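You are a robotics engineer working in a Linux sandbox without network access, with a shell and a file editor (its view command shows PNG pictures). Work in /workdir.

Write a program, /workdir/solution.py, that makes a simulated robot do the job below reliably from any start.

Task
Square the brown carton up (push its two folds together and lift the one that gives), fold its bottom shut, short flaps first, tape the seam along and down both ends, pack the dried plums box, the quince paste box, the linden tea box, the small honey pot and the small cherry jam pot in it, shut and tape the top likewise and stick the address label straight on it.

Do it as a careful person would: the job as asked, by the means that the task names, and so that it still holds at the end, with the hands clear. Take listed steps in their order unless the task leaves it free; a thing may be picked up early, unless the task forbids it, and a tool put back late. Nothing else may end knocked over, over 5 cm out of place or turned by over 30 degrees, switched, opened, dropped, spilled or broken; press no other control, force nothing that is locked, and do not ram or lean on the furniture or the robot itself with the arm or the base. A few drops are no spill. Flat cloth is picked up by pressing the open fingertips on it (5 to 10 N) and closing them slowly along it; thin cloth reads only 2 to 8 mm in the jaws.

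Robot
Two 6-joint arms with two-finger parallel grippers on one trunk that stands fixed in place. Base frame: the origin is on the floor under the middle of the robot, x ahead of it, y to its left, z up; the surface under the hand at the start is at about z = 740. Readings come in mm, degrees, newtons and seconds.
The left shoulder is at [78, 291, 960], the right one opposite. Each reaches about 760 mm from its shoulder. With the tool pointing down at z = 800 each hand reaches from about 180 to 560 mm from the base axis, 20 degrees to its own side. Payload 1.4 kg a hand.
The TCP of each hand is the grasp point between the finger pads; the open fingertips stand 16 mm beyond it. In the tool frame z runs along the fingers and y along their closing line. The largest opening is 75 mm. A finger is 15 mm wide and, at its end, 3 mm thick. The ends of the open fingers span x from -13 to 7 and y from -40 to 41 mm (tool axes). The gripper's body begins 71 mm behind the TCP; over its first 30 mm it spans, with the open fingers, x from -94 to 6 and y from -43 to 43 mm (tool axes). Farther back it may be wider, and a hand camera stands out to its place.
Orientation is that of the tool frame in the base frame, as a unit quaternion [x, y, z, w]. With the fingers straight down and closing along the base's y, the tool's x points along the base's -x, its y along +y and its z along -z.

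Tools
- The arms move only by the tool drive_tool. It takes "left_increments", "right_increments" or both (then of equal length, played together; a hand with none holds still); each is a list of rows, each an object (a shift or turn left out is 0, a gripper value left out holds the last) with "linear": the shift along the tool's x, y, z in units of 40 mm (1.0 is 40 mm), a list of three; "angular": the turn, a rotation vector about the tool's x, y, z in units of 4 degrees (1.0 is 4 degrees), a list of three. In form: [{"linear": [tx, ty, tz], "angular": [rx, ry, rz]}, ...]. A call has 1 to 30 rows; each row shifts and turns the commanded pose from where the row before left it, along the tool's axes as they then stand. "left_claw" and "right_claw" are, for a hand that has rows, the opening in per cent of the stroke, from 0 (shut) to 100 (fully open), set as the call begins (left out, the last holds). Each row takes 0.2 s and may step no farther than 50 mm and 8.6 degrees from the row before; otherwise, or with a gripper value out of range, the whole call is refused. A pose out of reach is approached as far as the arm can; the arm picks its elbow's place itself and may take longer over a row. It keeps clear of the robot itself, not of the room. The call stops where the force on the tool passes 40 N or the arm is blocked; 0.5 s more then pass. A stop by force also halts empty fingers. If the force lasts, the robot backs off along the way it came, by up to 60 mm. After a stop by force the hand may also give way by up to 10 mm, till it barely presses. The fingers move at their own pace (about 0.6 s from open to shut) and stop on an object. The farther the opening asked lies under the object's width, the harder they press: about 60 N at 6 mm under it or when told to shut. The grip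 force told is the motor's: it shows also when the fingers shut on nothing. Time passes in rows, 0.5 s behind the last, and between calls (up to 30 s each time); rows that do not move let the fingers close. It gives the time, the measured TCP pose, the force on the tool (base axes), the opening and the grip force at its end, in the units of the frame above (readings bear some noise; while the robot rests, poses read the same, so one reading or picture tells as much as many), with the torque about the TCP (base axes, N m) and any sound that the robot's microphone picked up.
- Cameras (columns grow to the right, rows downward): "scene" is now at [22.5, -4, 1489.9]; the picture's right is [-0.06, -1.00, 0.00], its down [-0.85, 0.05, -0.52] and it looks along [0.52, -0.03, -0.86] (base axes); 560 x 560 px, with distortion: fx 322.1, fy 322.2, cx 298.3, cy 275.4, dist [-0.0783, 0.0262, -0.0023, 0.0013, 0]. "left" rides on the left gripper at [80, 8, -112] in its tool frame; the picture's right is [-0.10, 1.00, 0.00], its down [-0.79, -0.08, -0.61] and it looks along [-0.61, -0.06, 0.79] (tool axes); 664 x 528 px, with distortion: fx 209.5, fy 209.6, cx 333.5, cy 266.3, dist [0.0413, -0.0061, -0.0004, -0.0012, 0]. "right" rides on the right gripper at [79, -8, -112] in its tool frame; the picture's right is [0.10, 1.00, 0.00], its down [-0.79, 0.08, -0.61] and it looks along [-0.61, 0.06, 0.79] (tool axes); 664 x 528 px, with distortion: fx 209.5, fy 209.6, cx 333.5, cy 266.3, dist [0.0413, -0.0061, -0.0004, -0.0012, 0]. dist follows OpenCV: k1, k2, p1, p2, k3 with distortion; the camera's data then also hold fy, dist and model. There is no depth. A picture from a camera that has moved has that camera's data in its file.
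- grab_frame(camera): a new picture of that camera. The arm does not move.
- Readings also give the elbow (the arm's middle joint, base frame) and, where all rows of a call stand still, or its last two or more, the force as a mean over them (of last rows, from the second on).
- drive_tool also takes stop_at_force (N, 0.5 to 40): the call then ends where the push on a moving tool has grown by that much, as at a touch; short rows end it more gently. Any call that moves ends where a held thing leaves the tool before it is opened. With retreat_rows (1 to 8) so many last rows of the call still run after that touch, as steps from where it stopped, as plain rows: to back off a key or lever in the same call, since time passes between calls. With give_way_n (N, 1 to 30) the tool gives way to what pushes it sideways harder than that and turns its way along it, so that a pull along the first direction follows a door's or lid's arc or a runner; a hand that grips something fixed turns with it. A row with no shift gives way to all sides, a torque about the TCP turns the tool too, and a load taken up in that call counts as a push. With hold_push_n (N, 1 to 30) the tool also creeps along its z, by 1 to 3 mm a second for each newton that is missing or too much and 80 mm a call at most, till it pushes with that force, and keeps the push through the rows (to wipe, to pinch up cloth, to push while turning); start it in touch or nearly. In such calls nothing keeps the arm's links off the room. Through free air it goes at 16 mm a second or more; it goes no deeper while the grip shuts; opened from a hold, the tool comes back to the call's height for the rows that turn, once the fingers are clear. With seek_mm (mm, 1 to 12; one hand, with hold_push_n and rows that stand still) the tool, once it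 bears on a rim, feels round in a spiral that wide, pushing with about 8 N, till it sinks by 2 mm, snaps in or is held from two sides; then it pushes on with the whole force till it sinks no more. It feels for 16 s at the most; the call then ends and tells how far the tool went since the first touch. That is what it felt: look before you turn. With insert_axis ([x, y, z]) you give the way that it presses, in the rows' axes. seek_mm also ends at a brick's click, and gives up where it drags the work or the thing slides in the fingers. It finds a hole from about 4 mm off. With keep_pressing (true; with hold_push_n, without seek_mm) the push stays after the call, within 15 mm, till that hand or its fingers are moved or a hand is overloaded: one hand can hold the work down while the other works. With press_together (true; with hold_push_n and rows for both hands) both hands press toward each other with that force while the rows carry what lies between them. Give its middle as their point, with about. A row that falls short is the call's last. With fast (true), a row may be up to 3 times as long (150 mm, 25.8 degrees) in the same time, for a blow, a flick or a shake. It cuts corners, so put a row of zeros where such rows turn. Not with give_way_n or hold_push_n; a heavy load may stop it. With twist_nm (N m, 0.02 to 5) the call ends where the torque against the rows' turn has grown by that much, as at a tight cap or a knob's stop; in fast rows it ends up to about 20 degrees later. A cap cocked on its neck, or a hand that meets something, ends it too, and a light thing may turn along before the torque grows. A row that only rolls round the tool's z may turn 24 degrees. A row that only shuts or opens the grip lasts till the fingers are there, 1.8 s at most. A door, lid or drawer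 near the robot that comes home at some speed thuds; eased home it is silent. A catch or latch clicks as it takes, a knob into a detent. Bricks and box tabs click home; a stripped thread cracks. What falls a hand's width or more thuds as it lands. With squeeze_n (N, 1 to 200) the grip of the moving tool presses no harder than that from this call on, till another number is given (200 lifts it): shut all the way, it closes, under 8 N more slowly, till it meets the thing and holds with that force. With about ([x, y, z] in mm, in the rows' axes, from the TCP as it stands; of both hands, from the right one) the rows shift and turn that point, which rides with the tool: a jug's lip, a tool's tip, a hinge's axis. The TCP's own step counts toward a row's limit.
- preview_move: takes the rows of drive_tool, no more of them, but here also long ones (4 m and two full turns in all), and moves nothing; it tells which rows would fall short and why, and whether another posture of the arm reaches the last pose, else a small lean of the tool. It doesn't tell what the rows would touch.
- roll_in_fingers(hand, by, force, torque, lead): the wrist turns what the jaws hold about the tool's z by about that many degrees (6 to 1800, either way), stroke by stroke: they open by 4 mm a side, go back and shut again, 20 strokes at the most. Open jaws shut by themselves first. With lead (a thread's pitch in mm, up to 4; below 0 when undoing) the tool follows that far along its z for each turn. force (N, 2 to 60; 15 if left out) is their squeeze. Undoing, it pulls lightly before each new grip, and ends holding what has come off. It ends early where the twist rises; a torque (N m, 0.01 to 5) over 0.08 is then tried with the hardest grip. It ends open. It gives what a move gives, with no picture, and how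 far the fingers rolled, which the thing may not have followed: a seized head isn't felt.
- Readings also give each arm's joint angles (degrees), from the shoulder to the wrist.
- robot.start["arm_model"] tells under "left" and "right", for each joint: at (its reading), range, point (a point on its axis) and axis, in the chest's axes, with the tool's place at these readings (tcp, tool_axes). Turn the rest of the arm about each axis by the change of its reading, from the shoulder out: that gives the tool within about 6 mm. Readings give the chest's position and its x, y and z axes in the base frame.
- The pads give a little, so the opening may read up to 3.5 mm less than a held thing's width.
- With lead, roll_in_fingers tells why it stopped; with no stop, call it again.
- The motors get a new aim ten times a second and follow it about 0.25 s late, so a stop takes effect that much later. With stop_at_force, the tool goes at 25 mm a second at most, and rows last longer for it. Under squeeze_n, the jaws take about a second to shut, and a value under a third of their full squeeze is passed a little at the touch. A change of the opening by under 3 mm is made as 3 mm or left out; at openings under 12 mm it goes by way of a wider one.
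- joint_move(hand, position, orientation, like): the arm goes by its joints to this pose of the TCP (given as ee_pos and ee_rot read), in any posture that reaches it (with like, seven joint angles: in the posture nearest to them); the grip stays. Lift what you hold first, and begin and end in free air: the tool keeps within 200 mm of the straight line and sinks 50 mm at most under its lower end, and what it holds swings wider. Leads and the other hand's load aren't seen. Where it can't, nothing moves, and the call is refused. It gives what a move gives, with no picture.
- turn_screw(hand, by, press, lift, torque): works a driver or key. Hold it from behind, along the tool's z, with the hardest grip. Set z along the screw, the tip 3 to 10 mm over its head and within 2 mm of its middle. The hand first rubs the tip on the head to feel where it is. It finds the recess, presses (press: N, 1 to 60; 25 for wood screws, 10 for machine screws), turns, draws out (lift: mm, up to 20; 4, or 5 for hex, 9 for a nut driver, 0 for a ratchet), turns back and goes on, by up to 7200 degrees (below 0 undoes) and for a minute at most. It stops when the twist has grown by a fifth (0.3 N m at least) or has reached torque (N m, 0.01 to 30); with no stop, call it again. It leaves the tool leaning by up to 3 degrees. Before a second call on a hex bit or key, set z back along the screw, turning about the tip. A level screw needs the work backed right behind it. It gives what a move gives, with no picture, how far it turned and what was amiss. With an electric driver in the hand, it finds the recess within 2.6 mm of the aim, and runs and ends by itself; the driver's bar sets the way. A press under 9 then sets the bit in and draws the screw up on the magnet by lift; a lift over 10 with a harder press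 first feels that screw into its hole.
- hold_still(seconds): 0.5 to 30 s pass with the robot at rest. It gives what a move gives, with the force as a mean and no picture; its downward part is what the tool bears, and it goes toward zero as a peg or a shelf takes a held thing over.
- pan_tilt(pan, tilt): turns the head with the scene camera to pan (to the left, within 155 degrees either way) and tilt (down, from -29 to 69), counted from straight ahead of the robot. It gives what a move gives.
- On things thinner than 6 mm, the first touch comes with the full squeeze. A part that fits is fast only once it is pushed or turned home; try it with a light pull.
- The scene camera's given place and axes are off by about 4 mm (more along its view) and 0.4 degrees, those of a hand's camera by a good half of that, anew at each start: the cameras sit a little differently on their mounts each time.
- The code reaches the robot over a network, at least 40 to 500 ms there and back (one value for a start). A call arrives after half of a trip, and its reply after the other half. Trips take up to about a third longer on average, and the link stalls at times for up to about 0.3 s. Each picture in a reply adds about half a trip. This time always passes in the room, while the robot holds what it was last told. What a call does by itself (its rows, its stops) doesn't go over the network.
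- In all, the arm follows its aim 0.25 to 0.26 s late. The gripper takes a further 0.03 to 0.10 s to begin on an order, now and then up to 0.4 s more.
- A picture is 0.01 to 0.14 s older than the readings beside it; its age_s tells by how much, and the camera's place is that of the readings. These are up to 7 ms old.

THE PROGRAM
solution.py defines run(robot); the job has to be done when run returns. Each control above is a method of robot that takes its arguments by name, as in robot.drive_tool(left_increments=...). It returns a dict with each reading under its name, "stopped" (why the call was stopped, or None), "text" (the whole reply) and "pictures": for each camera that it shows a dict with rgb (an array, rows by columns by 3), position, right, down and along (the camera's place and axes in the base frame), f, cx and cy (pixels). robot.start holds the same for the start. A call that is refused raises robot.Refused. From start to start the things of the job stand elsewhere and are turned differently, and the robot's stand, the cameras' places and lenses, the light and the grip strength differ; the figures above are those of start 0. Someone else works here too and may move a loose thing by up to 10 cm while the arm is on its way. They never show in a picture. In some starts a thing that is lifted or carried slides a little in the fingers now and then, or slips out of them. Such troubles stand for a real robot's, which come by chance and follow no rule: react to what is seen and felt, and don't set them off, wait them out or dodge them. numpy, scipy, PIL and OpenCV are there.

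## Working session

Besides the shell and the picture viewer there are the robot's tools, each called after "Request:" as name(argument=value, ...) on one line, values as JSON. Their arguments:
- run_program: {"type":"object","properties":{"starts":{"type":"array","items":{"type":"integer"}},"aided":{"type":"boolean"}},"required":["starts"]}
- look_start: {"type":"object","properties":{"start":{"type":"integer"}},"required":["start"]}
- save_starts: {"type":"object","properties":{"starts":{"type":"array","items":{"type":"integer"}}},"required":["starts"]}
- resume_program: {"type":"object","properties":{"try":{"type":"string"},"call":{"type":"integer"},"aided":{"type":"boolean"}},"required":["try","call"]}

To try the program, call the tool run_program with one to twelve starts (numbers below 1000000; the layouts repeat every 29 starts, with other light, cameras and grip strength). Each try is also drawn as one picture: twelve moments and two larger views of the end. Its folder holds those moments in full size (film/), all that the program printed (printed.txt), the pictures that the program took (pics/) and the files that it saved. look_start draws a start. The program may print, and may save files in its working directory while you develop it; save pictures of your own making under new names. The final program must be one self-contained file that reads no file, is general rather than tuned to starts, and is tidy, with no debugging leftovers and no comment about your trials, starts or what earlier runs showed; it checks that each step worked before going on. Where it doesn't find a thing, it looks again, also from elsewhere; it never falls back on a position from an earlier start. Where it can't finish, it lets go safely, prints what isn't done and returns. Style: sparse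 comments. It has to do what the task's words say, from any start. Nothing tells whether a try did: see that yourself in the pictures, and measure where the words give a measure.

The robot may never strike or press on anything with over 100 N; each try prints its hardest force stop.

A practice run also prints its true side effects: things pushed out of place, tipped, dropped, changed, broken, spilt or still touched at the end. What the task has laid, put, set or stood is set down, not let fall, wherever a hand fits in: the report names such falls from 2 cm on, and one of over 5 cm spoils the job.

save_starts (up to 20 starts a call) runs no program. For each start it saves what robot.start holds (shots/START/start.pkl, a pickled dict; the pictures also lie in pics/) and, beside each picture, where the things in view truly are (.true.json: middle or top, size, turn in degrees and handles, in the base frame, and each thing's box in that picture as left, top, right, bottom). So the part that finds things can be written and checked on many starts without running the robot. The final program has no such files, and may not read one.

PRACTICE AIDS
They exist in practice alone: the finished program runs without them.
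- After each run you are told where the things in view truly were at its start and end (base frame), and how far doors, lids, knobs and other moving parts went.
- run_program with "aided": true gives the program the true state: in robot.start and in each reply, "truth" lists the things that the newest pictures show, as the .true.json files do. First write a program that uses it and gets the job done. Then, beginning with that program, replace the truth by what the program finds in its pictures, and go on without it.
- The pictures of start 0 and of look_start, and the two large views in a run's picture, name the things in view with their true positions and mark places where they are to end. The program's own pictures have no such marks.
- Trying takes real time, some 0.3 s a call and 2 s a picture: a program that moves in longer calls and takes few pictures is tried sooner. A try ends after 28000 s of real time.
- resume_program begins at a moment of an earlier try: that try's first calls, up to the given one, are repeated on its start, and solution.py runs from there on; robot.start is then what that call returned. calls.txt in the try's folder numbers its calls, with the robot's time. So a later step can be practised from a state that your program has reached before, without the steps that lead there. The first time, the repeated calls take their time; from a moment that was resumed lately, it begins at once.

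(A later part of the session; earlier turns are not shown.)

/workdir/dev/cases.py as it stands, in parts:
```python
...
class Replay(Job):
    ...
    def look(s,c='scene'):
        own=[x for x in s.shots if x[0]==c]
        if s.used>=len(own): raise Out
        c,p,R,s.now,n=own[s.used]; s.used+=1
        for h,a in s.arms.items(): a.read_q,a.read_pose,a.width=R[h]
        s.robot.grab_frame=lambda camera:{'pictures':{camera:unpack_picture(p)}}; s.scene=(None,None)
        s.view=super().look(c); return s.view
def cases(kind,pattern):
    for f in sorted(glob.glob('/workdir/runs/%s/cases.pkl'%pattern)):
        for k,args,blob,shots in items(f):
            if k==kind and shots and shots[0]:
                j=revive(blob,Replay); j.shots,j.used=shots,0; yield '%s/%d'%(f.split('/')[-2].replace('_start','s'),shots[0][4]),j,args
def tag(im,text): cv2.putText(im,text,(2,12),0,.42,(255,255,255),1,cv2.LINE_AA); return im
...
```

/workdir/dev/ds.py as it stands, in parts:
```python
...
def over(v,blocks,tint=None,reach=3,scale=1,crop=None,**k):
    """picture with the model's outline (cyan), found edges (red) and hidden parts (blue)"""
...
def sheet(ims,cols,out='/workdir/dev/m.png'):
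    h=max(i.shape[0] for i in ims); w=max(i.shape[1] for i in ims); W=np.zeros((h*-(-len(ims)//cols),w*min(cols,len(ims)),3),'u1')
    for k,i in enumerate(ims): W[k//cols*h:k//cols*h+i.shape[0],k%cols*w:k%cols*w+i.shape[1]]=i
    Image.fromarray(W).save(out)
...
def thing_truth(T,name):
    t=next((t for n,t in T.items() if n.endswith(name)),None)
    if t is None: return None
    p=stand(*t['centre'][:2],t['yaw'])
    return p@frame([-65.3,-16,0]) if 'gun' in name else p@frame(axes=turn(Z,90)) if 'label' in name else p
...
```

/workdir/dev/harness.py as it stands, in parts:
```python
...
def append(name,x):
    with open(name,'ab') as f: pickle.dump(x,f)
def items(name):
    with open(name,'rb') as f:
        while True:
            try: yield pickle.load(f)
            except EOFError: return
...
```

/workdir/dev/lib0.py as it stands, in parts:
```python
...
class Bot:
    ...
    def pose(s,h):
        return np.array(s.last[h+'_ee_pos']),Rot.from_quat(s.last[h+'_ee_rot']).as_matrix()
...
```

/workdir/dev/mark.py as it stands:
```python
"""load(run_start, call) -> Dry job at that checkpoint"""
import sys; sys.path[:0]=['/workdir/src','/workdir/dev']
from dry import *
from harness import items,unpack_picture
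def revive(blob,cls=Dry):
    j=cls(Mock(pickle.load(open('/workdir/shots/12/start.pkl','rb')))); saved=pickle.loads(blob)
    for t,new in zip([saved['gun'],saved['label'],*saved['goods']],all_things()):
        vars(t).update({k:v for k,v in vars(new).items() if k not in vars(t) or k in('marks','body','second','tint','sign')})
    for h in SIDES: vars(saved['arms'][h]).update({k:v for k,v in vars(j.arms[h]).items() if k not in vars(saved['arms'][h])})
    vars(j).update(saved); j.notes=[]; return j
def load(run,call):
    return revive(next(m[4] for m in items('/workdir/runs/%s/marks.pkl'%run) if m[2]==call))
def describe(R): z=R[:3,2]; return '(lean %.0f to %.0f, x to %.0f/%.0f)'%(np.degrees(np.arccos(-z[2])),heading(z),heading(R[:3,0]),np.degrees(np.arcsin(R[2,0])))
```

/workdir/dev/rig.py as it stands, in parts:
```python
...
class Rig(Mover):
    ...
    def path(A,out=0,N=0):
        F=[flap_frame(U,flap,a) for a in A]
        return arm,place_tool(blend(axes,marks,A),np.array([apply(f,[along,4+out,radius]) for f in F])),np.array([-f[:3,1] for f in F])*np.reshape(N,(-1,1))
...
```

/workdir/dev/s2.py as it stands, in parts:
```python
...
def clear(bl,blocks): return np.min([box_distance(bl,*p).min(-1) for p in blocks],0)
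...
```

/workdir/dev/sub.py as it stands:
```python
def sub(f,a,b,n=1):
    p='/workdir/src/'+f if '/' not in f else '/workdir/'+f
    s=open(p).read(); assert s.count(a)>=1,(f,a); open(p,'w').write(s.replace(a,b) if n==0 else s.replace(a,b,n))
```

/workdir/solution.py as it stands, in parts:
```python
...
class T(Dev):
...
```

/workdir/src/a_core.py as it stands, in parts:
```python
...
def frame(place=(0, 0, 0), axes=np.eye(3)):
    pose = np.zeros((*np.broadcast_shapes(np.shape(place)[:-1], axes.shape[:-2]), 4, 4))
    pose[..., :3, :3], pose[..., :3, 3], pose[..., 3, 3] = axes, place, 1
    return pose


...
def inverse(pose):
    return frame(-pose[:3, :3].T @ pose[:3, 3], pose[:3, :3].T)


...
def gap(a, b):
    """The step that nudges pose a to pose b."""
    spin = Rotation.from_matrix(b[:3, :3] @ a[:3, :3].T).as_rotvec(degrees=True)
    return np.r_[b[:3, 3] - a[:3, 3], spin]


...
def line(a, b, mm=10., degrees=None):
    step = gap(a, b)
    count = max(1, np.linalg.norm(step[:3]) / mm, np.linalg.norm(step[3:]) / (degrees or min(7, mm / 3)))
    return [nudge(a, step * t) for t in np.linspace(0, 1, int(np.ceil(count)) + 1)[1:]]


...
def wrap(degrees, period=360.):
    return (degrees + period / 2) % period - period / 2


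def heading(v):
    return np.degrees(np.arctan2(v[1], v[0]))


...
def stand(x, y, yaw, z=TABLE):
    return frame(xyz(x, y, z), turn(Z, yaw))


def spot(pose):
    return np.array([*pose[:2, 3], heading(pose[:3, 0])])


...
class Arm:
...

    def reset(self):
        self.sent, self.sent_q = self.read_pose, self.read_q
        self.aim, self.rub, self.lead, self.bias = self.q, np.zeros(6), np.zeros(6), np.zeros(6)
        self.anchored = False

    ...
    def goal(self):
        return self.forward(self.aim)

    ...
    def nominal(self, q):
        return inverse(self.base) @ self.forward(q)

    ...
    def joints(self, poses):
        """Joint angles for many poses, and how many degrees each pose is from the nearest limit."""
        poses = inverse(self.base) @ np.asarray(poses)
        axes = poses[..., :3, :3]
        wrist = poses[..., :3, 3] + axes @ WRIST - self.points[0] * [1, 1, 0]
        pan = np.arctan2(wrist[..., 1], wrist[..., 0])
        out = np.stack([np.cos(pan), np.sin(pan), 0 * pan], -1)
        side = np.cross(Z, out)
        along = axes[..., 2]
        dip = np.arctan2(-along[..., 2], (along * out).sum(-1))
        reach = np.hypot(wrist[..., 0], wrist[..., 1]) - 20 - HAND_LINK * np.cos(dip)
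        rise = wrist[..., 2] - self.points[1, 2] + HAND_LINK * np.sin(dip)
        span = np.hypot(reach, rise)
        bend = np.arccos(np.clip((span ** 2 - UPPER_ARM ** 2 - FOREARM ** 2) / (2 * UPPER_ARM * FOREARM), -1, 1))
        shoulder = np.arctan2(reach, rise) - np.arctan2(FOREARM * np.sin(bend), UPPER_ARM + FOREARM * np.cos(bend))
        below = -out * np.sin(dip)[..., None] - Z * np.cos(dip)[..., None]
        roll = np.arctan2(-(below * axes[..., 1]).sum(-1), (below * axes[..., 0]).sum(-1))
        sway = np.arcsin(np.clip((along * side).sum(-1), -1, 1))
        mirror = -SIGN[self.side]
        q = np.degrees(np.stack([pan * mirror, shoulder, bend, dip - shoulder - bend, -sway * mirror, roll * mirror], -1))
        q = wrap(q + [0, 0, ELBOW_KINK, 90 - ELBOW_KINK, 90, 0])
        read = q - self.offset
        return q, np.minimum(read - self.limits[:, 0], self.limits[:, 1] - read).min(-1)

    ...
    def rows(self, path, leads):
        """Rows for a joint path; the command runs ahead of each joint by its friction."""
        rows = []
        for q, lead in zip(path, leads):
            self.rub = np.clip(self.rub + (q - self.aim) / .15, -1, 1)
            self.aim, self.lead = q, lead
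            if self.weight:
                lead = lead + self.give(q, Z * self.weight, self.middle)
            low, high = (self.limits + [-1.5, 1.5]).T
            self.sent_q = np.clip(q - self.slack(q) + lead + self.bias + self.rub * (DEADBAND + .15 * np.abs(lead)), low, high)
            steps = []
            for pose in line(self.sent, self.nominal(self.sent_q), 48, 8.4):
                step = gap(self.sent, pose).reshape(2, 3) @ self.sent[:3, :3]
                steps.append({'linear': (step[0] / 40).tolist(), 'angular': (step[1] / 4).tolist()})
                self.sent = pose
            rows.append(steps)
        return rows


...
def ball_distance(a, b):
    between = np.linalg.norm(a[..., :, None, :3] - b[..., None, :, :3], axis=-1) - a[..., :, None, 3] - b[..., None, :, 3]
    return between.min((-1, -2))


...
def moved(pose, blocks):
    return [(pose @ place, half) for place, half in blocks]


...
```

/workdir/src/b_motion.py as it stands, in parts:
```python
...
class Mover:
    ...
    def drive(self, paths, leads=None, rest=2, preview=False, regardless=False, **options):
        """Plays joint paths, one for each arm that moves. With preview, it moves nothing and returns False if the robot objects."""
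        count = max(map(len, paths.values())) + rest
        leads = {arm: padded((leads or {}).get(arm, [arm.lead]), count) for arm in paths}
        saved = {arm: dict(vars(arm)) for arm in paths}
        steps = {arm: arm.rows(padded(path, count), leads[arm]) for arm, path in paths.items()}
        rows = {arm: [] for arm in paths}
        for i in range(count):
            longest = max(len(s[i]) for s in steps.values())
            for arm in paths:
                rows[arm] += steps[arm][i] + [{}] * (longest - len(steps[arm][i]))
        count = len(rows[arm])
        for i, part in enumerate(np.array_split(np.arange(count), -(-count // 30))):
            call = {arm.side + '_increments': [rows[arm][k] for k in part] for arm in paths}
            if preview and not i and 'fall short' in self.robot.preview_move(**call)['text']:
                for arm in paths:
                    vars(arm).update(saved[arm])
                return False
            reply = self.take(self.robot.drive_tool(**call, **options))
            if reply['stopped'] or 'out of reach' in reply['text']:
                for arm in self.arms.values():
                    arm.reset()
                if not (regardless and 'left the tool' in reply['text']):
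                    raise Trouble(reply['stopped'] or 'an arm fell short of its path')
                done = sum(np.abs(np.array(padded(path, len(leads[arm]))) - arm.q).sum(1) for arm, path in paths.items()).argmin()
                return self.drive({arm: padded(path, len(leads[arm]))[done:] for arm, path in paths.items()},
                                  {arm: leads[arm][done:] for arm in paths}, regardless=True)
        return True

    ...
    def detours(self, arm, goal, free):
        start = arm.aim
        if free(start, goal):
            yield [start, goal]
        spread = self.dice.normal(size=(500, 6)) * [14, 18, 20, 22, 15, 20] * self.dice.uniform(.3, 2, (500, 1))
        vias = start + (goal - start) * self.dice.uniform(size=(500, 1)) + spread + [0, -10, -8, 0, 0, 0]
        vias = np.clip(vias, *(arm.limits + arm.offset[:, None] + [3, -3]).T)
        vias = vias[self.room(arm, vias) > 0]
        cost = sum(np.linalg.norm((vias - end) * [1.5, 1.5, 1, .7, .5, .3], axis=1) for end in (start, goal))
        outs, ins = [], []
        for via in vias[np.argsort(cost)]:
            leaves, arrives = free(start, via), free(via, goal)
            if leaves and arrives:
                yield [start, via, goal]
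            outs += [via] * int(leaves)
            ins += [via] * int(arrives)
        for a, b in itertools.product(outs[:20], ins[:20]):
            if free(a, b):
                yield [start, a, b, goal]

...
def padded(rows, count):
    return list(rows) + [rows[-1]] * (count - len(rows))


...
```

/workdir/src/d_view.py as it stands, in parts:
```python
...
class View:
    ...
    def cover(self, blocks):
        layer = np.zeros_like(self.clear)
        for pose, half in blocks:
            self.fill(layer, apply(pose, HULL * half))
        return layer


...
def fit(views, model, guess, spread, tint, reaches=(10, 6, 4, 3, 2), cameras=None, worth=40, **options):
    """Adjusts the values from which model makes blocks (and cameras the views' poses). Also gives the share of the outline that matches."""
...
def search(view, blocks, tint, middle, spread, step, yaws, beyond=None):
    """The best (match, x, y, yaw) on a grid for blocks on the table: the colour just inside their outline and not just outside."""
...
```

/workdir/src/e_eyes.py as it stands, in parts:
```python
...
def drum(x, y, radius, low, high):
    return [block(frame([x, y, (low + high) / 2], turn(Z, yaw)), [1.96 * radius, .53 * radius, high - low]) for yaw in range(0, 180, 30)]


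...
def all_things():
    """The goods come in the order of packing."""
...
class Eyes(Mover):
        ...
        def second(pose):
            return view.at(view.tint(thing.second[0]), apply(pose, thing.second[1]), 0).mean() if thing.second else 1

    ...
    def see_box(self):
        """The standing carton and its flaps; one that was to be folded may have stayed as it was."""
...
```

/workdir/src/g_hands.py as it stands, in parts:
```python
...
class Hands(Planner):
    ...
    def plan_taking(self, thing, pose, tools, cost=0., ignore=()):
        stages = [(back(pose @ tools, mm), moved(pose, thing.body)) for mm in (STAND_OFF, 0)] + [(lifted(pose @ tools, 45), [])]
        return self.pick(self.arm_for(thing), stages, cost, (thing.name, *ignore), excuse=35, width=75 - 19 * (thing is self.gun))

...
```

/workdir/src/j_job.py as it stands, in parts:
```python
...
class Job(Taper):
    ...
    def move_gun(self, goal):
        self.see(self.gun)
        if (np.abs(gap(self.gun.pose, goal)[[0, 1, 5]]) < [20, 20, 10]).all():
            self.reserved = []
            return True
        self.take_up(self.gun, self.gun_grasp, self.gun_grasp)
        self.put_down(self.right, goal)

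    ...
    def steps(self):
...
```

View /workdir/dev/m.png

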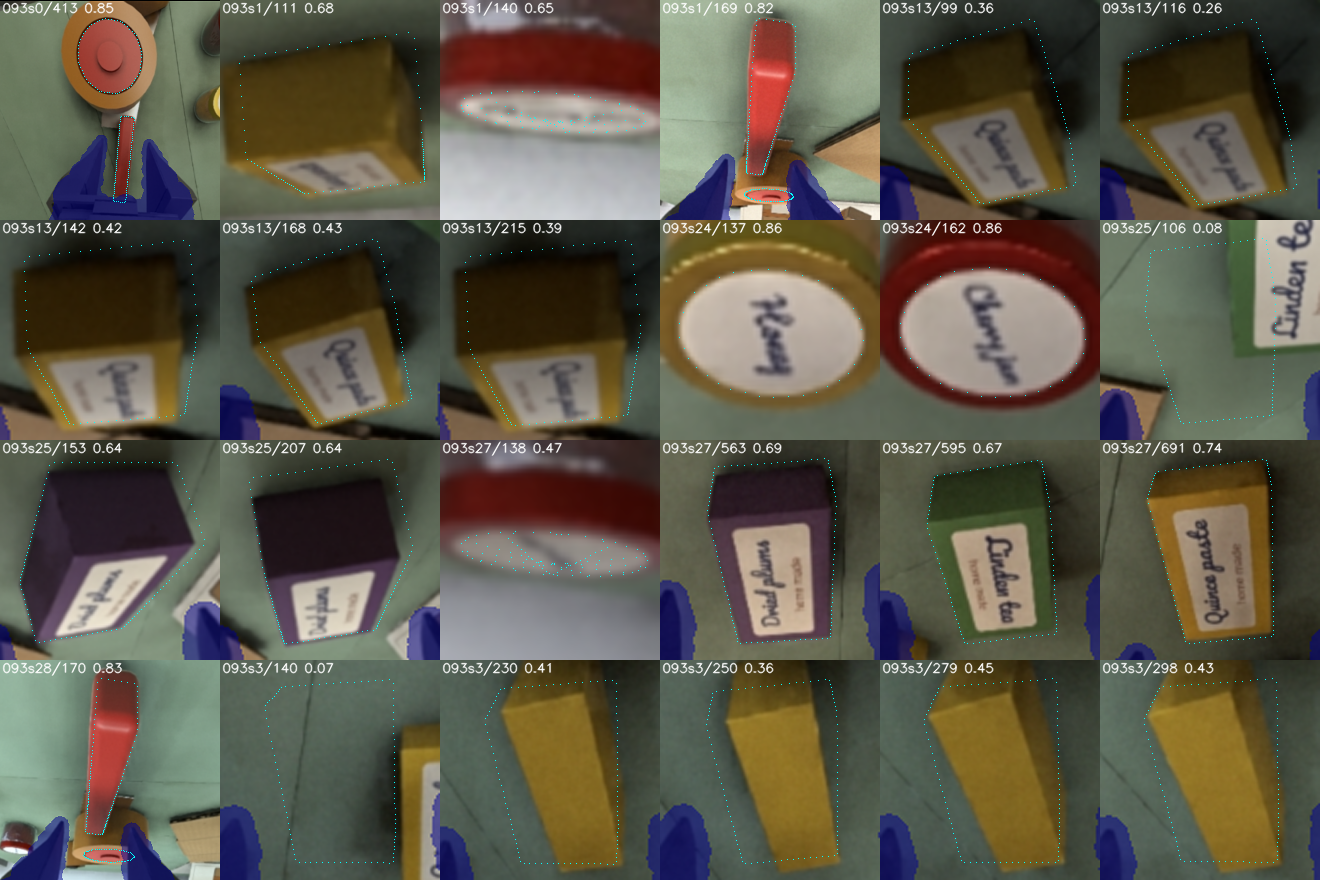

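```bash
cd /workdir; export OMP_NUM_THREADS=1 OPENBLAS_NUM_THREADS=1; grep "^  19[0-9]" runs/093_start3/log.txt | cut -c1-140; cat > /tmp/g.py <<'E'
import sys; sys.path[:0]=['/workdir/src','/workdir/dev']
from cases import *
for name,j,(side,tn) in cases('confirm','093_*'):
    t=next(t for t in(j.gun,j.label,*j.goods) if t.name==tn); a=j.arms[side]
    if t is j.gun or t is j.label: continue
    g=inverse(t.pose)@a.goal@frame(Z*55); 
    room=j.plan_taking(t,t.pose,g[None])[0]
    z=g[:3,2]; y=g[:3,1]
    if room<9 or z[2]>-.8: print(name,tn[:7],spot(t.pose),'room %.0f lean %.0f sway %.0f twist %.0f'%(room,np.degrees(np.arccos(-z[2])),np.degrees(np.arcsin(y[2])),0 if t.round else wrap(heading(y)-90,180)),'q',a.aim.round(),'r %.0f'%np.linalg.norm(t.pose[:2,3]-a.points[0,:2]))
E
python3 /tmp/g.py; cat dev/lay.py dev/layouts.py | cut -c1-170 | head -30
```

```text
  191   271       l reach:51<take_up:81<set_aside:72<attempt:230 [580. 400. 827.] err [14.  2. -2.  0. -3.  0.] lag 35
  192   272       l reach:51<take_up:81<set_aside:72<attempt:230 [563. 397. 811.] err [ -3.  -2. -18.  -0.   2.   0.] lag 33
  194   274       l reach:51<take_up:81<set_aside:72<attempt:230 [540. 390. 816.] err [-26.  -8.  -0.  -2.   6.   0.] lag 13
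  198   278   confirm quince paste box moved [7.1 2.6 0.6] err [2.  1.7 0.3]
093s1/111 quince  [699.  218.   27.6] room 2 lean 50 sway -0 twist -12 q [ 13.  61.  67.   6. 112.  20.] r 644
093s1/140 cherry  [ 725.9 -374.6 -180. ] room 22 lean 50 sway -0 twist 0 q [-8. 55. 78. -2. 84. -5.] r 670
093s13/142 quince  [298.  316.  133.1] room 11 lean 40 sway -0 twist -0 q [-31.   2. 155.  14.  52. -74.] r 238
093s13/215 quince  [298.  315.9 133. ] room 11 lean 40 sway -0 twist -0 q [-31.   2. 155.  14.  52. -74.] r 238
093s25/153 dried p [581.4  14.2  73.1] room 20 lean 43 sway 12 twist 22 q [ 20.  62.  58.  30.  58. -60.] r 594
093s25/207 dried p [571.   16.8  98.8] room 22 lean 41 sway 6 twist 5 q [ 20.  60.  60.  31.  61. -50.] r 584
093s26/112 honey p [632.7 -47.4   0.2] room 20 lean 40 sway 0 twist 0 q [26. 52. 75. 15. 97.  9.] r 626
093s27/138 cherry  [ 704.7 -431.9    0.4] room 19 lean 50 sway -0 twist 0 q [-19.  59.  68.  10.  65. -24.] r 658
093s3/198 quince  [565.8 401.1 106.7] room 7 lean 0 sway 0 twist -24 q [-15.  72.  31.  78.  90.  68.] r 516
093s5/100 quince  [469.9 290.1  47.2] room 16 lean 41 sway -6 twist -5 q [ 13.  22. 131.  -2. 119.  49.] r 410
093s5/162 linden  [709.  480.2  42.1] room 16 lean 50 sway 0 twist -12 q [-11.  61.  68.   4. 104.  12.] r 673
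093s5/190 cherry  [712.1 -95.1   0.3] room 13 lean 50 sway 0 twist 0 q [18. 58. 70.  3. 92.  2.] r 684
093s5/962 dried p [445.1 502.8 172.9] room 7 lean 12 sway -0 twist -0 q [-30.  35.  94.  42.  83. -36.] r 435
import json,glob,pickle
def layout(n):
    T={}
    for f in sorted(glob.glob('/workdir/shots/%d/pics/*.true.json'%n)):
        T.update({t['name']:t for t in json.load(open(f))['things']})
    return T
import json,glob,numpy as np,cv2,sys
def things(s):
    T={}
    for f in glob.glob('/workdir/shots/%d/pics/*.true.json'%s):
        d=json.load(open(f))
        for t in d.get('things',d): T[t['name']]=t
    return T
def rect(c,size,yaw):
    a=np.radians(yaw); R=np.array([[np.cos(a),-np.sin(a)],[np.sin(a),np.cos(a)]])
    return np.array(c[:2])+(np.array([[1,1],[1,-1],[-1,-1],[-1,1]])*np.array(size[:2])/2)@R.T,R
if __name__=='__main__':
    k=.25; ims=[]
    for s in range(29):
        im=np.full((150,320,3),255,np.uint8); T=things(s)
        px=lambda p:np.int32(np.c_[160-np.atleast_2d(p)[:,1]*k,150-(np.atleast_2d(p)[:,0]-200)*k]*8)
        cv2.line(im,(0,int(150-55*k)),(320,int(150-55*k)),(200,200,200))
        for n,t in T.items():
            if n=='brown carton inside':
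                _,R=rect(t['top'],[1,1],t['yaw']); c=np.array(t['top'][:2])+R@[75,45]
                cv2.fillPoly(im,[px(rect(c,[370,252],t['yaw'])[0])],(120,170,210),cv2.LINE_AA,3)
                cv2.fillPoly(im,[px(rect(c,[370,100],t['yaw'])[0])],(80,130,180),cv2.LINE_AA,3)
                cv2.circle(im,tuple(px(c+R@[185,0])[0]),24,(0,0,255),-1,cv2.LINE_AA,3)
        for n,t in T.items():
            if 'carton' in n: continue
```

```bash
cd /workdir; export OMP_NUM_THREADS=1 OPENBLAS_NUM_THREADS=1
cat dev/dry.py | cut -c1-230 | head -70; cat > /tmp/h.py <<'E'
import sys; sys.path[:0]=['/workdir/src','/workdir/dev']
from mark import *
import resource,time
j=load('093_start26',133); t=time.time(); j.move_gun(j.gun.set_aside); print(time.time()-t,resource.getrusage(0).ru_maxrss/1e3,j.notes)
E
timeout 300 python3 /tmp/h.py
```

```text
"""offline run of the whole job with perfect perception: python3 dev/dry.py LAYOUT... [-v] [-s FIRSTSTEP]"""
import sys,os,pickle,glob,time,traceback,copy; sys.path[:0]=['/workdir/src','/workdir/dev']
from j_job import *
from lay import layout
np.set_printoptions(precision=0,suppress=True,linewidth=200)
V='-v' in sys.argv; UNTIL=sys.argv[sys.argv.index('-u')+1] if '-u' in sys.argv else None
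class Mock:
    class Refused(Exception): pass
    def __init__(s,st): s.start=st; s.r=dict(st,stopped=None,text=''); s.rows=0; s.calls=0
    def drive_tool(s,**k): s.rows+=len(k.get('left_increments') or k['right_increments'])+4; s.calls+=1; return s.r
    def hold_still(s,**k): return s.r
    preview_move=joint_move=pan_tilt=hold_still
class Dry(Job):
    notes=None
    def say(s,*a): s.notes.append(' '.join(str(x) for x in a))
    def take(s,r):
        for a in s.arms.values(): a.read_q=a.aim-a.slack(a.aim); a.read_pose=a.nominal(a.read_q)
        return r
    def settle(s,*a,**k): pass
    def look(s,c='scene'): return None
    def find(s,v,t): return None
    def see(s,*t): s.park()
    def confirm(s,*a): pass
    def see_tube(s): s.park(); s.blocks['carton']=tube(s.base,s.opening)
    def see_box(s): s.park(); s.seen=dict(s.angles); s.note(s.box)
    def check_held(s,a,last=None): a.width=a.thing.size[1]
    def felt(s,box,*a): return box
    def inspect_gun(s): pass
    def inspect_label(s,p): return p
    def check_label(s): s.say('label',s.labelled[:2,3],heading(s.labelled[:3,0])); return True
    def roll(s,*a,**k): super().roll(*a,**k); s.sounds.append('rip')
    def grip(s,a,mm,**k): a.width=2.6 if mm==0 and a.width in(PINCH_WIDTH,74) else mm; s.robot.rows+=8; return 2.6 if mm==0 else mm
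    def survey(s): s.park(); return True
    def drive(s,paths,leads=None,**k):
        n=max(map(len,paths.values())); Q={a:np.array(padded(paths.get(a,[a.aim]),n)) for a in s.arms.values()}
        o=['%s self %.0f'%(a.side,d) for a in paths for d in[s.self_room(a,Q[a]+np.array(padded((leads or {}).get(a,[a.lead]),n))).min()] if d<-1]
        d=ball_distance(*[a.balls(q) for a,q in Q.items()]).min(); o+=['arms %.0f'%d]*int(d<28)
        for a in paths:
            b=a.balls(Q[a])
            o+=['%s %s %.0f'%(a.side,nm,d) for nm,bl in s.blocks.items() if bl and nm not in('carton','table') and nm not in s.skip for d in [min(box_distance(b,*x).min() for x in bl)] if d<1]
        if o: s.say('!',[f.name for f in traceback.extract_stack() if 'src' in f.filename and 'motion' not in f.filename][-1],*o)
        return super().drive(paths,leads,**k)
    skip=()
    def reach(s,arm,pose,o,mm=55,thing=None):
        s.skip=(thing.name,) if thing else ()
        return super().reach(arm,pose,o,mm,thing)
    def put_down(s,arm,pose):
        s.skip=(arm.thing.name,); s.say('put',spot(pose)); super().put_down(arm,pose)
    def carry(s,p): s.say('carry',p[-1]); super().carry(p)
    def drag(s,h,p,*a,**k): s.skip=k.get('ignore',()); r=super().drag(h,p,*a,**k); s.say('drag',spot(r)); return r
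    def ready(s,plan,*a):
        r=super().ready(plan,*a); s.say('r=%.0f'%plan(s.box)[0]); return r
    def let_go(s):
        e=sys.exc_info(); s.say('TROUBLE',e[1],[(f.name,f.lineno) for f in traceback.extract_tb(e[2])[1:]]); raise StopIteration
def world(n):
    """start, table, leaflet, flat, poses"""
    f='/workdir/dev/worlds/%d.pkl'%n
    return pickle.load(open(f,'rb'))
def make(n,seed=0):
    st,table,leaflet,flat,poses=world(n); j=Dry(Mock(st)); j.notes=[]
    for a in j.arms.values(): a.offset=np.array([0,-.3,1.3,-1.1,.5,5.]); a.reset()
    j.table,j.leaflet=table,leaflet; j.blocks['table']=[block(table[0]@frame(-Z*50),[*table[1][:2]*2,100])]
    j.blocks['leaflet']=moved(leaflet,[(LEAFLET[0][0]@frame([30,0,0]),LEAFLET[0][1]+[30,0,0])]); j.base=flat@LOWER_WALL; j.blocks['carton']=tube(j.base,2)
    for t in(j.gun,j.label,*j.goods): j.place(t,poses[t.name])
    return j
def go(n,until=None):
    j=make(n); t00=time.time(); out=[]
    for name,*step in j.steps():
        if until and name.startswith(until): return j
        if UNTIL and name.startswith(UNTIL): break
1.3028349876403809 482.668 ['put [ 575. -505.   50.]']
```

```bash
cd /workdir; export OMP_NUM_THREADS=1 OPENBLAS_NUM_THREADS=1; cp -r src old/src_093; cat dev/sub.py; cat > /tmp/e.py <<'E'
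import sys; sys.path[:0]=['/workdir/dev']
from sub import sub
A='/workdir/src/a_core.py'; B='/workdir/src/b_motion.py'
sub(A,'''    between = np.linalg.norm(a[..., :, None, :3] - b[..., None, :, :3], axis=-1) - a[..., :, None, 3] - b[..., None, :, 3]
    return between.min((-1, -2))''','''    p, q = a[..., :3], b[..., :3]
    squares = p @ np.swapaxes(-2 * q, -1, -2)
    squares += (p ** 2).sum(-1)[..., None]
    squares += (q ** 2).sum(-1)[..., None, :] + 1e-3
    between = np.sqrt(squares, out=squares)
    between -= b[..., None, :, 3]
    return (between.min(-1) - a[..., 3]).min(-1)''')
sub(A,'''        return q, np.minimum(read - self.limits[:, 0], self.limits[:, 1] - read).min(-1)''',
'''        return q, np.minimum((read - self.limits[:, 0]) * [1, 1, .4, 1, 1, 1], self.limits[:, 1] - read).min(-1)      # a stretched arm is unsteady''')
sub(A,'''    def reset(self):
        self.sent, self.sent_q = self.read_pose, self.read_q
''','''    def reset(self, sent=None):
        self.sent, self.sent_q = self.read_pose if sent is None else sent, self.read_q
''')
sub(A,'''        """Rows for a joint path; the command runs ahead of each joint by its friction."""
        rows = []
''','''        """The commanded poses for each step of a joint path; the command runs ahead of each joint by its friction."""
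        rows = []
''')
sub(A,'''            steps = []
            for pose in line(self.sent, self.nominal(self.sent_q), 48, 8.4):
                step = gap(self.sent, pose).reshape(2, 3) @ self.sent[:3, :3]
                steps.append({'linear': (step[0] / 40).tolist(), 'angular': (step[1] / 4).tolist()})
                self.sent = pose
            rows.append(steps)
        return rows
''','''            rows.append(line(self.sent, self.nominal(self.sent_q), 48, 8.4))
            self.sent = rows[-1][-1]
        return rows


def increment(a, b):
    step = gap(a, b).reshape(2, 3) @ a[:3, :3]
    return {'linear': (step[0] / 40).tolist(), 'angular': (step[1] / 4).tolist()} if a is not b else {}
''')
sub(B,'''        rows = {arm: [] for arm in paths}
        for i in range(count):
            longest = max(len(s[i]) for s in steps.values())
            for arm in paths:
                rows[arm] += steps[arm][i] + [{}] * (longest - len(steps[arm][i]))
        count = len(rows[arm])
        for i, part in enumerate(np.array_split(np.arange(count), -(-count // 30))):
            call = {arm.side + '_increments': [rows[arm][k] for k in part] for arm in paths}
''','''        rows = {arm: [saved[arm]['sent']] for arm in paths}
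        for i, arm in itertools.product(range(count), paths):
            rows[arm] += padded(steps[arm][i], max(len(s[i]) for s in steps.values()))
        count = len(rows[arm]) - 1
        for i, part in enumerate(np.array_split(np.arange(count), -(-count // 30))):
            call = {arm.side + '_increments': [increment(*rows[arm][k:k + 2]) for k in part] for arm in paths}
''')
sub(B,'''                    arm.reset()
''','''                    arm.reset(None if reply['stopped'] else rows[arm][part[-1] + 1] if arm in paths else arm.sent)
''')
sub(B,'''        vias = vias[self.room(arm, vias) > 0]
        cost =''','''        vias = np.vstack([some[self.room(arm, some) > 0] for some in np.split(vias, 10)])
        cost =''')
E
python3 /tmp/e.py; timeout 300 python3 /tmp/h.py; cat > /tmp/a.py <<'E'
import sys; sys.path[:0]=['/workdir/src','/workdir/dev']
from cases import *
import e_eyes
L=Job.locate; raw=[]
def spy(s,*a,**k): raw.append(L(s,*a,**k)); return raw[-1]
Replay.locate=spy; last=None
for name,j,args in cases('box','093_*'):
    if j.sealed or max(j.angles.values())>20: continue
    try: j.see_box()
    except (Out,Trouble): print(name,'NOT FOUND'); continue
    if name.split('/')[0]!=last: print(); print(name.split('/')[0][3:],end=' '); last=name.split('/')[0]; k=None
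    if k!=(j.box[2,3]): print('|',end=''); k=j.box[2,3]; n=0
    n+=1
    if n in(1,4,8,11): print('(%.0f %.0f %.1f %.1f)'%tuple(raw[-1][4:]),end='')
E
python3 /tmp/a.py
```

```text
def sub(f,a,b,n=1):
    p='/workdir/src/'+f if '/' not in f else '/workdir/'+f
    s=open(p).read(); assert s.count(a)>=1,(f,a); open(p,'w').write(s.replace(a,b) if n==0 else s.replace(a,b,n))
1.234159231185913 482.476 ['put [ 575. -505.   50.]']

s0 |(0 1 -1.0 1.7)|(2 3 4.2 0.1)(2 3 4.9 0.1)(-0 3 5.1 0.1)(-1 3 2.5 0.1)
s1 |(-1 1 -1.1 2.1)
s24 |(10 -0 0.6 1.2)
s25 |(5 1 -0.9 1.8)
s27 |(5 -1 -0.5 1.7)|(-1 2 -1.3 -0.5)(-1 2 -0.4 -0.4)(-1 0 -0.5 -0.4)(-1 2 -0.4 -0.3)
s28 |(5 -1 0.3 2.2)|(1 1 2.2 -0.3)(1 1 4.9 -0.4)(1 3 4.4 -0.3)(1 3 3.1 -0.4)
s5 |(-0 -0 -0.4 1.2)|(1 -2 5.9 -1.5)(1 -3 6.3 -1.5)(1 -3 6.4 -1.5)(0 -1 5.8 -0.4)Traceback (most recent call last):
  File "/tmp/e.py", line 4, in <module>
    sub(A,'''    between = np.linalg.norm(a[..., :, None, :3] - b[..., None, :, :3], axis=-1) - a[..., :, None, 3] - b[..., None, :, 3]
    ~~~^^^^^^^^^^^^^^^^^^^^^^^^^^^^^^^^^^^^^^^^^^^^^^^^^^^^^^^^^^^^^^^^^^^^^^^^^^^^^^^^^^^^^^^^^^^^^^^^^^^^^^^^^^^^^^^^^^^^^^^^^^^^^^^^
        return between.min((-1, -2))''','''    p, q = a[..., :3], b[..., :3]
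        ^^^^^^^^^^^^^^^^^^^^^^^^^^^^^^^^^^^^^^^^^^^^^^^^^^^^^^^^^^^^^^^^^^^^
    ...<4 lines>...
        between -= b[..., None, :, 3]
        ^^^^^^^^^^^^^^^^^^^^^^^^^^^^^
        return (between.min(-1) - a[..., 3]).min(-1)''')
        ^^^^^^^^^^^^^^^^^^^^^^^^^^^^^^^^^^^^^^^^^^^^^^^^
  File "/workdir/dev/sub.py", line 3, in sub
    s=open(p).read(); assert s.count(a)>=1,(f,a); open(p,'w').write(s.replace(a,b) if n==0 else s.replace(a,b,n))
      ~~~~^^^
FileNotFoundError: [Errno 2] No such file or directory: '/workdir//workdir/src/a_core.py'
```

```bash
cd /workdir; export OMP_NUM_THREADS=1 OPENBLAS_NUM_THREADS=1; sed -i "s#A='/workdir/src/a_core.py'; B='/workdir/src/b_motion.py'#A='a_core.py'; B='b_motion.py'#" /tmp/e.py; python3 /tmp/e.py; timeout 300 python3 /tmp/h.py; sed -n '/^def thing_truth/,$p' dev/ds.py | cut -c1-200; cat > /tmp/c.py <<'E'
import sys; sys.path[:0]=['/workdir/src','/workdir/dev']
from cases import *
from ds import thing_err,thing_truth
rows=[]
for name,j,(side,tn) in cases('confirm','093_*'):
    t=next(t for t in(j.gun,j.label,*j.goods) if t.name==tn)
    if t is j.gun or t is j.label: continue
    v=j.look(side); rows.append((name,tn,v,t.pose,j.now,j.arms[side].goal))
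pickle.dump(rows,open('/tmp/conf.pkl','wb')); print(len(rows))
E
python3 /tmp/c.py; ls -la /tmp/conf.pkl
```

```text
0.4625849723815918 102.22 ['put [ 575. -505.   50.]']
def thing_truth(T,name):
    t=next((t for n,t in T.items() if n.endswith(name)),None)
    if t is None: return None
    p=stand(*t['centre'][:2],t['yaw'])
    return p@frame([-65.3,-16,0]) if 'gun' in name else p@frame(axes=turn(Z,90)) if 'label' in name else p
def thing_err(T,t):
    p=thing_truth(T,t.name)
    if p is None or t.pose is None: return None
    e=spot(t.pose)-spot(p); e[2]=0 if 'pot' in t.name else wrap(e[2],180 if 'box' in t.name else 360); return e
56
-rw-r--r-- 1 agent agent 549928717 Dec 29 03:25 /tmp/conf.pkl
```

```bash
cd /workdir; export OMP_NUM_THREADS=1 OPENBLAS_NUM_THREADS=1; cat > /tmp/c2.py <<'E'
import sys; sys.path[:0]=['/workdir/src','/workdir/dev']
from cases import *
from ds import thing_truth
rows=pickle.load(open('/tmp/conf.pkl','rb')); T={t.name:t for t in all_things()}
for r in rows: r[2].tints={}; r[2].rgb=r[2].rgb.astype(np.float16); r[2].colour=None; r[2].clear=r[2].clear.astype('u1')
pickle.dump(rows,open('/tmp/conf.pkl','wb'))
im=np.full((420,1260,3),255,'u1')
for name,tn,v,pose,now,goal in rows:
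    t=T[tn]; p=thing_truth(now,tn)
    if p is None or t.round or name.startswith('093s3/2'): continue
    red,mid,blue=np.log(v.rgb.astype('f4')).transpose(2,0,1); c=np.dstack([red-mid,blue-mid,mid])-v.green; v.clear=v.clear.astype('f4')
    grow=lambda d:v.cover([(p@b,h+d) for b,h in t.body])
    ins=c[(grow(-7)*v.clear)>0][::60]; out=c[((grow(22)-grow(9))*v.clear)>0][::60]
    col={'purple':(150,0,150),'green':(0,170,0),'yellow':(220,160,0)}[t.sign]
    for P,k in((out,(90,90,255)),(ins,col)):
        for r,b,l in P:
            i=0 if l>-.7 else 1 if l>-1.4 else 2
            cv2.circle(im,(int(i*420+170+r*220),int(150-b*220)),0,k,-1)
for i in range(3): cv2.circle(im,(i*420+170,150),22,(0,0,0),1); cv2.circle(im,(i*420+170,150),44,(0,0,0),1); cv2.line(im,(i*420,0),(i*420,420),(0,0,0))
Image.fromarray(im).save('dev/m.png')
E
sed -i 's/^from cases import \*/from cases import *\nfrom PIL import Image/' /tmp/c2.py; python3 /tmp/c2.py
```

```text
(no output)
```

View /workdir/dev/m.png

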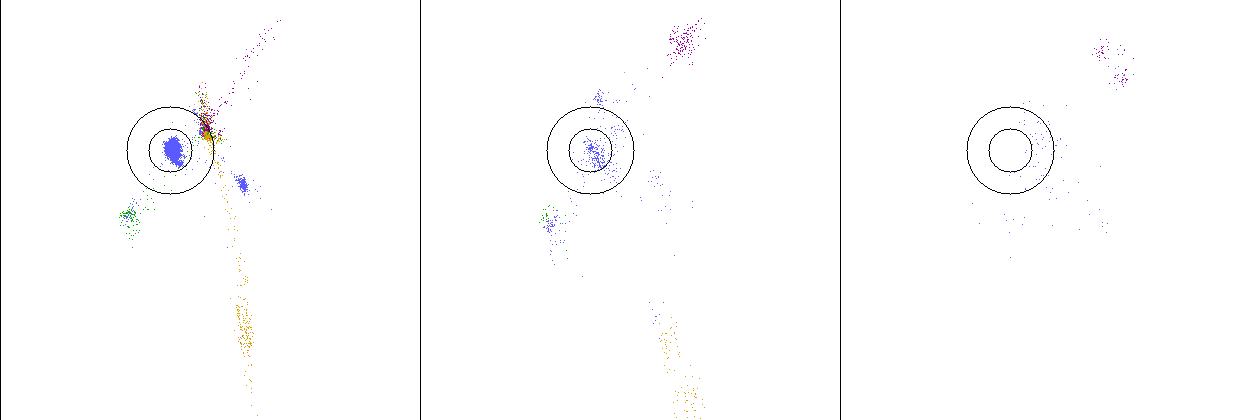

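```bash
cd /workdir; export OMP_NUM_THREADS=1 OPENBLAS_NUM_THREADS=1; cat > /tmp/c3.py <<'E'
import sys; sys.path[:0]=['/workdir/src','/workdir/dev']
from cases import *
from ds import thing_truth
rows=pickle.load(open('/tmp/conf.pkl','rb')); T={t.name:t for t in all_things()}; ims=[]; E={}
for name,tn,v,pose,now,goal in rows:
    t=T[tn]; p=thing_truth(now,tn)
    if p is None: continue
    v.rgb=v.rgb.astype('f4'); red,mid,blue=np.log(v.rgb).transpose(2,0,1); v.colour=(np.dstack([red-mid,blue-mid,mid])-v.green).astype('f4'); v.clear=v.clear.astype('f4')
    shape=drum(0,0,25.5,33,43) if t.round else t.body; tint=t.second[0]; here=spot(pose)
    _,*g=search(v,shape,tint,here[:2],15,3,here[2]+np.array([0] if t.round else [-6,0,6]))
    val,share=fit([v],lambda x:moved(stand(*x),shape),[*g,TABLE],[6,6,.1 if t.round else 6,2.5],tint,(10,6,4,3),step=4)
    e=val-np.r_[spot(p),TABLE]; e[2]=0 if t.round else wrap(e[2],180); E.setdefault(t.round,[]).append(np.r_[e,share])
    if share<.75 or np.abs(e).max()>5 or name in('093s1/140','093s27/138'): print(name,tn[:7],e,'%.2f'%share,end=' | '); ims.append(tag(over(v,moved(stand(*val),shape),crop=160),name))
    v.colour=v.tints=None
for k,e in E.items(): print('\n',k,len(e),np.median(e,0),np.median(np.abs(e),0))
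sheet(ims[:24],8)
E
python3 /tmp/c3.py
```

```text
093s0/656 honey p [-1.6 -2.7  0.  -2. ] 0.71 | 093s1/111 quince  [4.7 5.2 0.2 0.8] 0.83 | 093s1/140 cherry  [10. -3.  0.  2.] 0.45 | 093s24/137 honey p [-1.1 -6.3  0.  -3. ] 0.76 | 093s24/162 cherry  [ 1.  -6.3  0.  -3.5] 0.94 | 093s25/106 linden  [-13.3 -42.   -0.3  -1. ] 0.16 | 093s26/112 honey p [ 5.3  2.1  0.  -1.5] 0.55 | 093s27/138 cherry  [ 4.3 -3.6  0.   0.1] 0.43 | 093s3/140 quince  [36.4 14.4  0.6 -1.6] 0.26 | 093s3/230 quince  [11.7 20.1 -3.6 -2.3] 0.38 | 093s3/250 quince  [13.5 23.3 -0.4 -1.6] 0.44 | 093s3/279 quince  [14.7 18.5 -5.2 -1.1] 0.36 | 093s3/298 quince  [15.  18.5 -4.9  0.5] 0.35 | 093s5/162 linden  [-1.4  5.6 -0.3 -2.6] 0.65 | 093s5/190 cherry  [ 2.   1.4  0.  -0.7] 0.42 | 
 False 37 [-1.2  2.1 -0.2 -2.1  0.9] [1.9 2.8 0.3 2.1 0.9]

 True 19 [ 0.6 -2.7  0.  -2.2  0.8] [1.4 2.7 0.  2.2 0.8]
```

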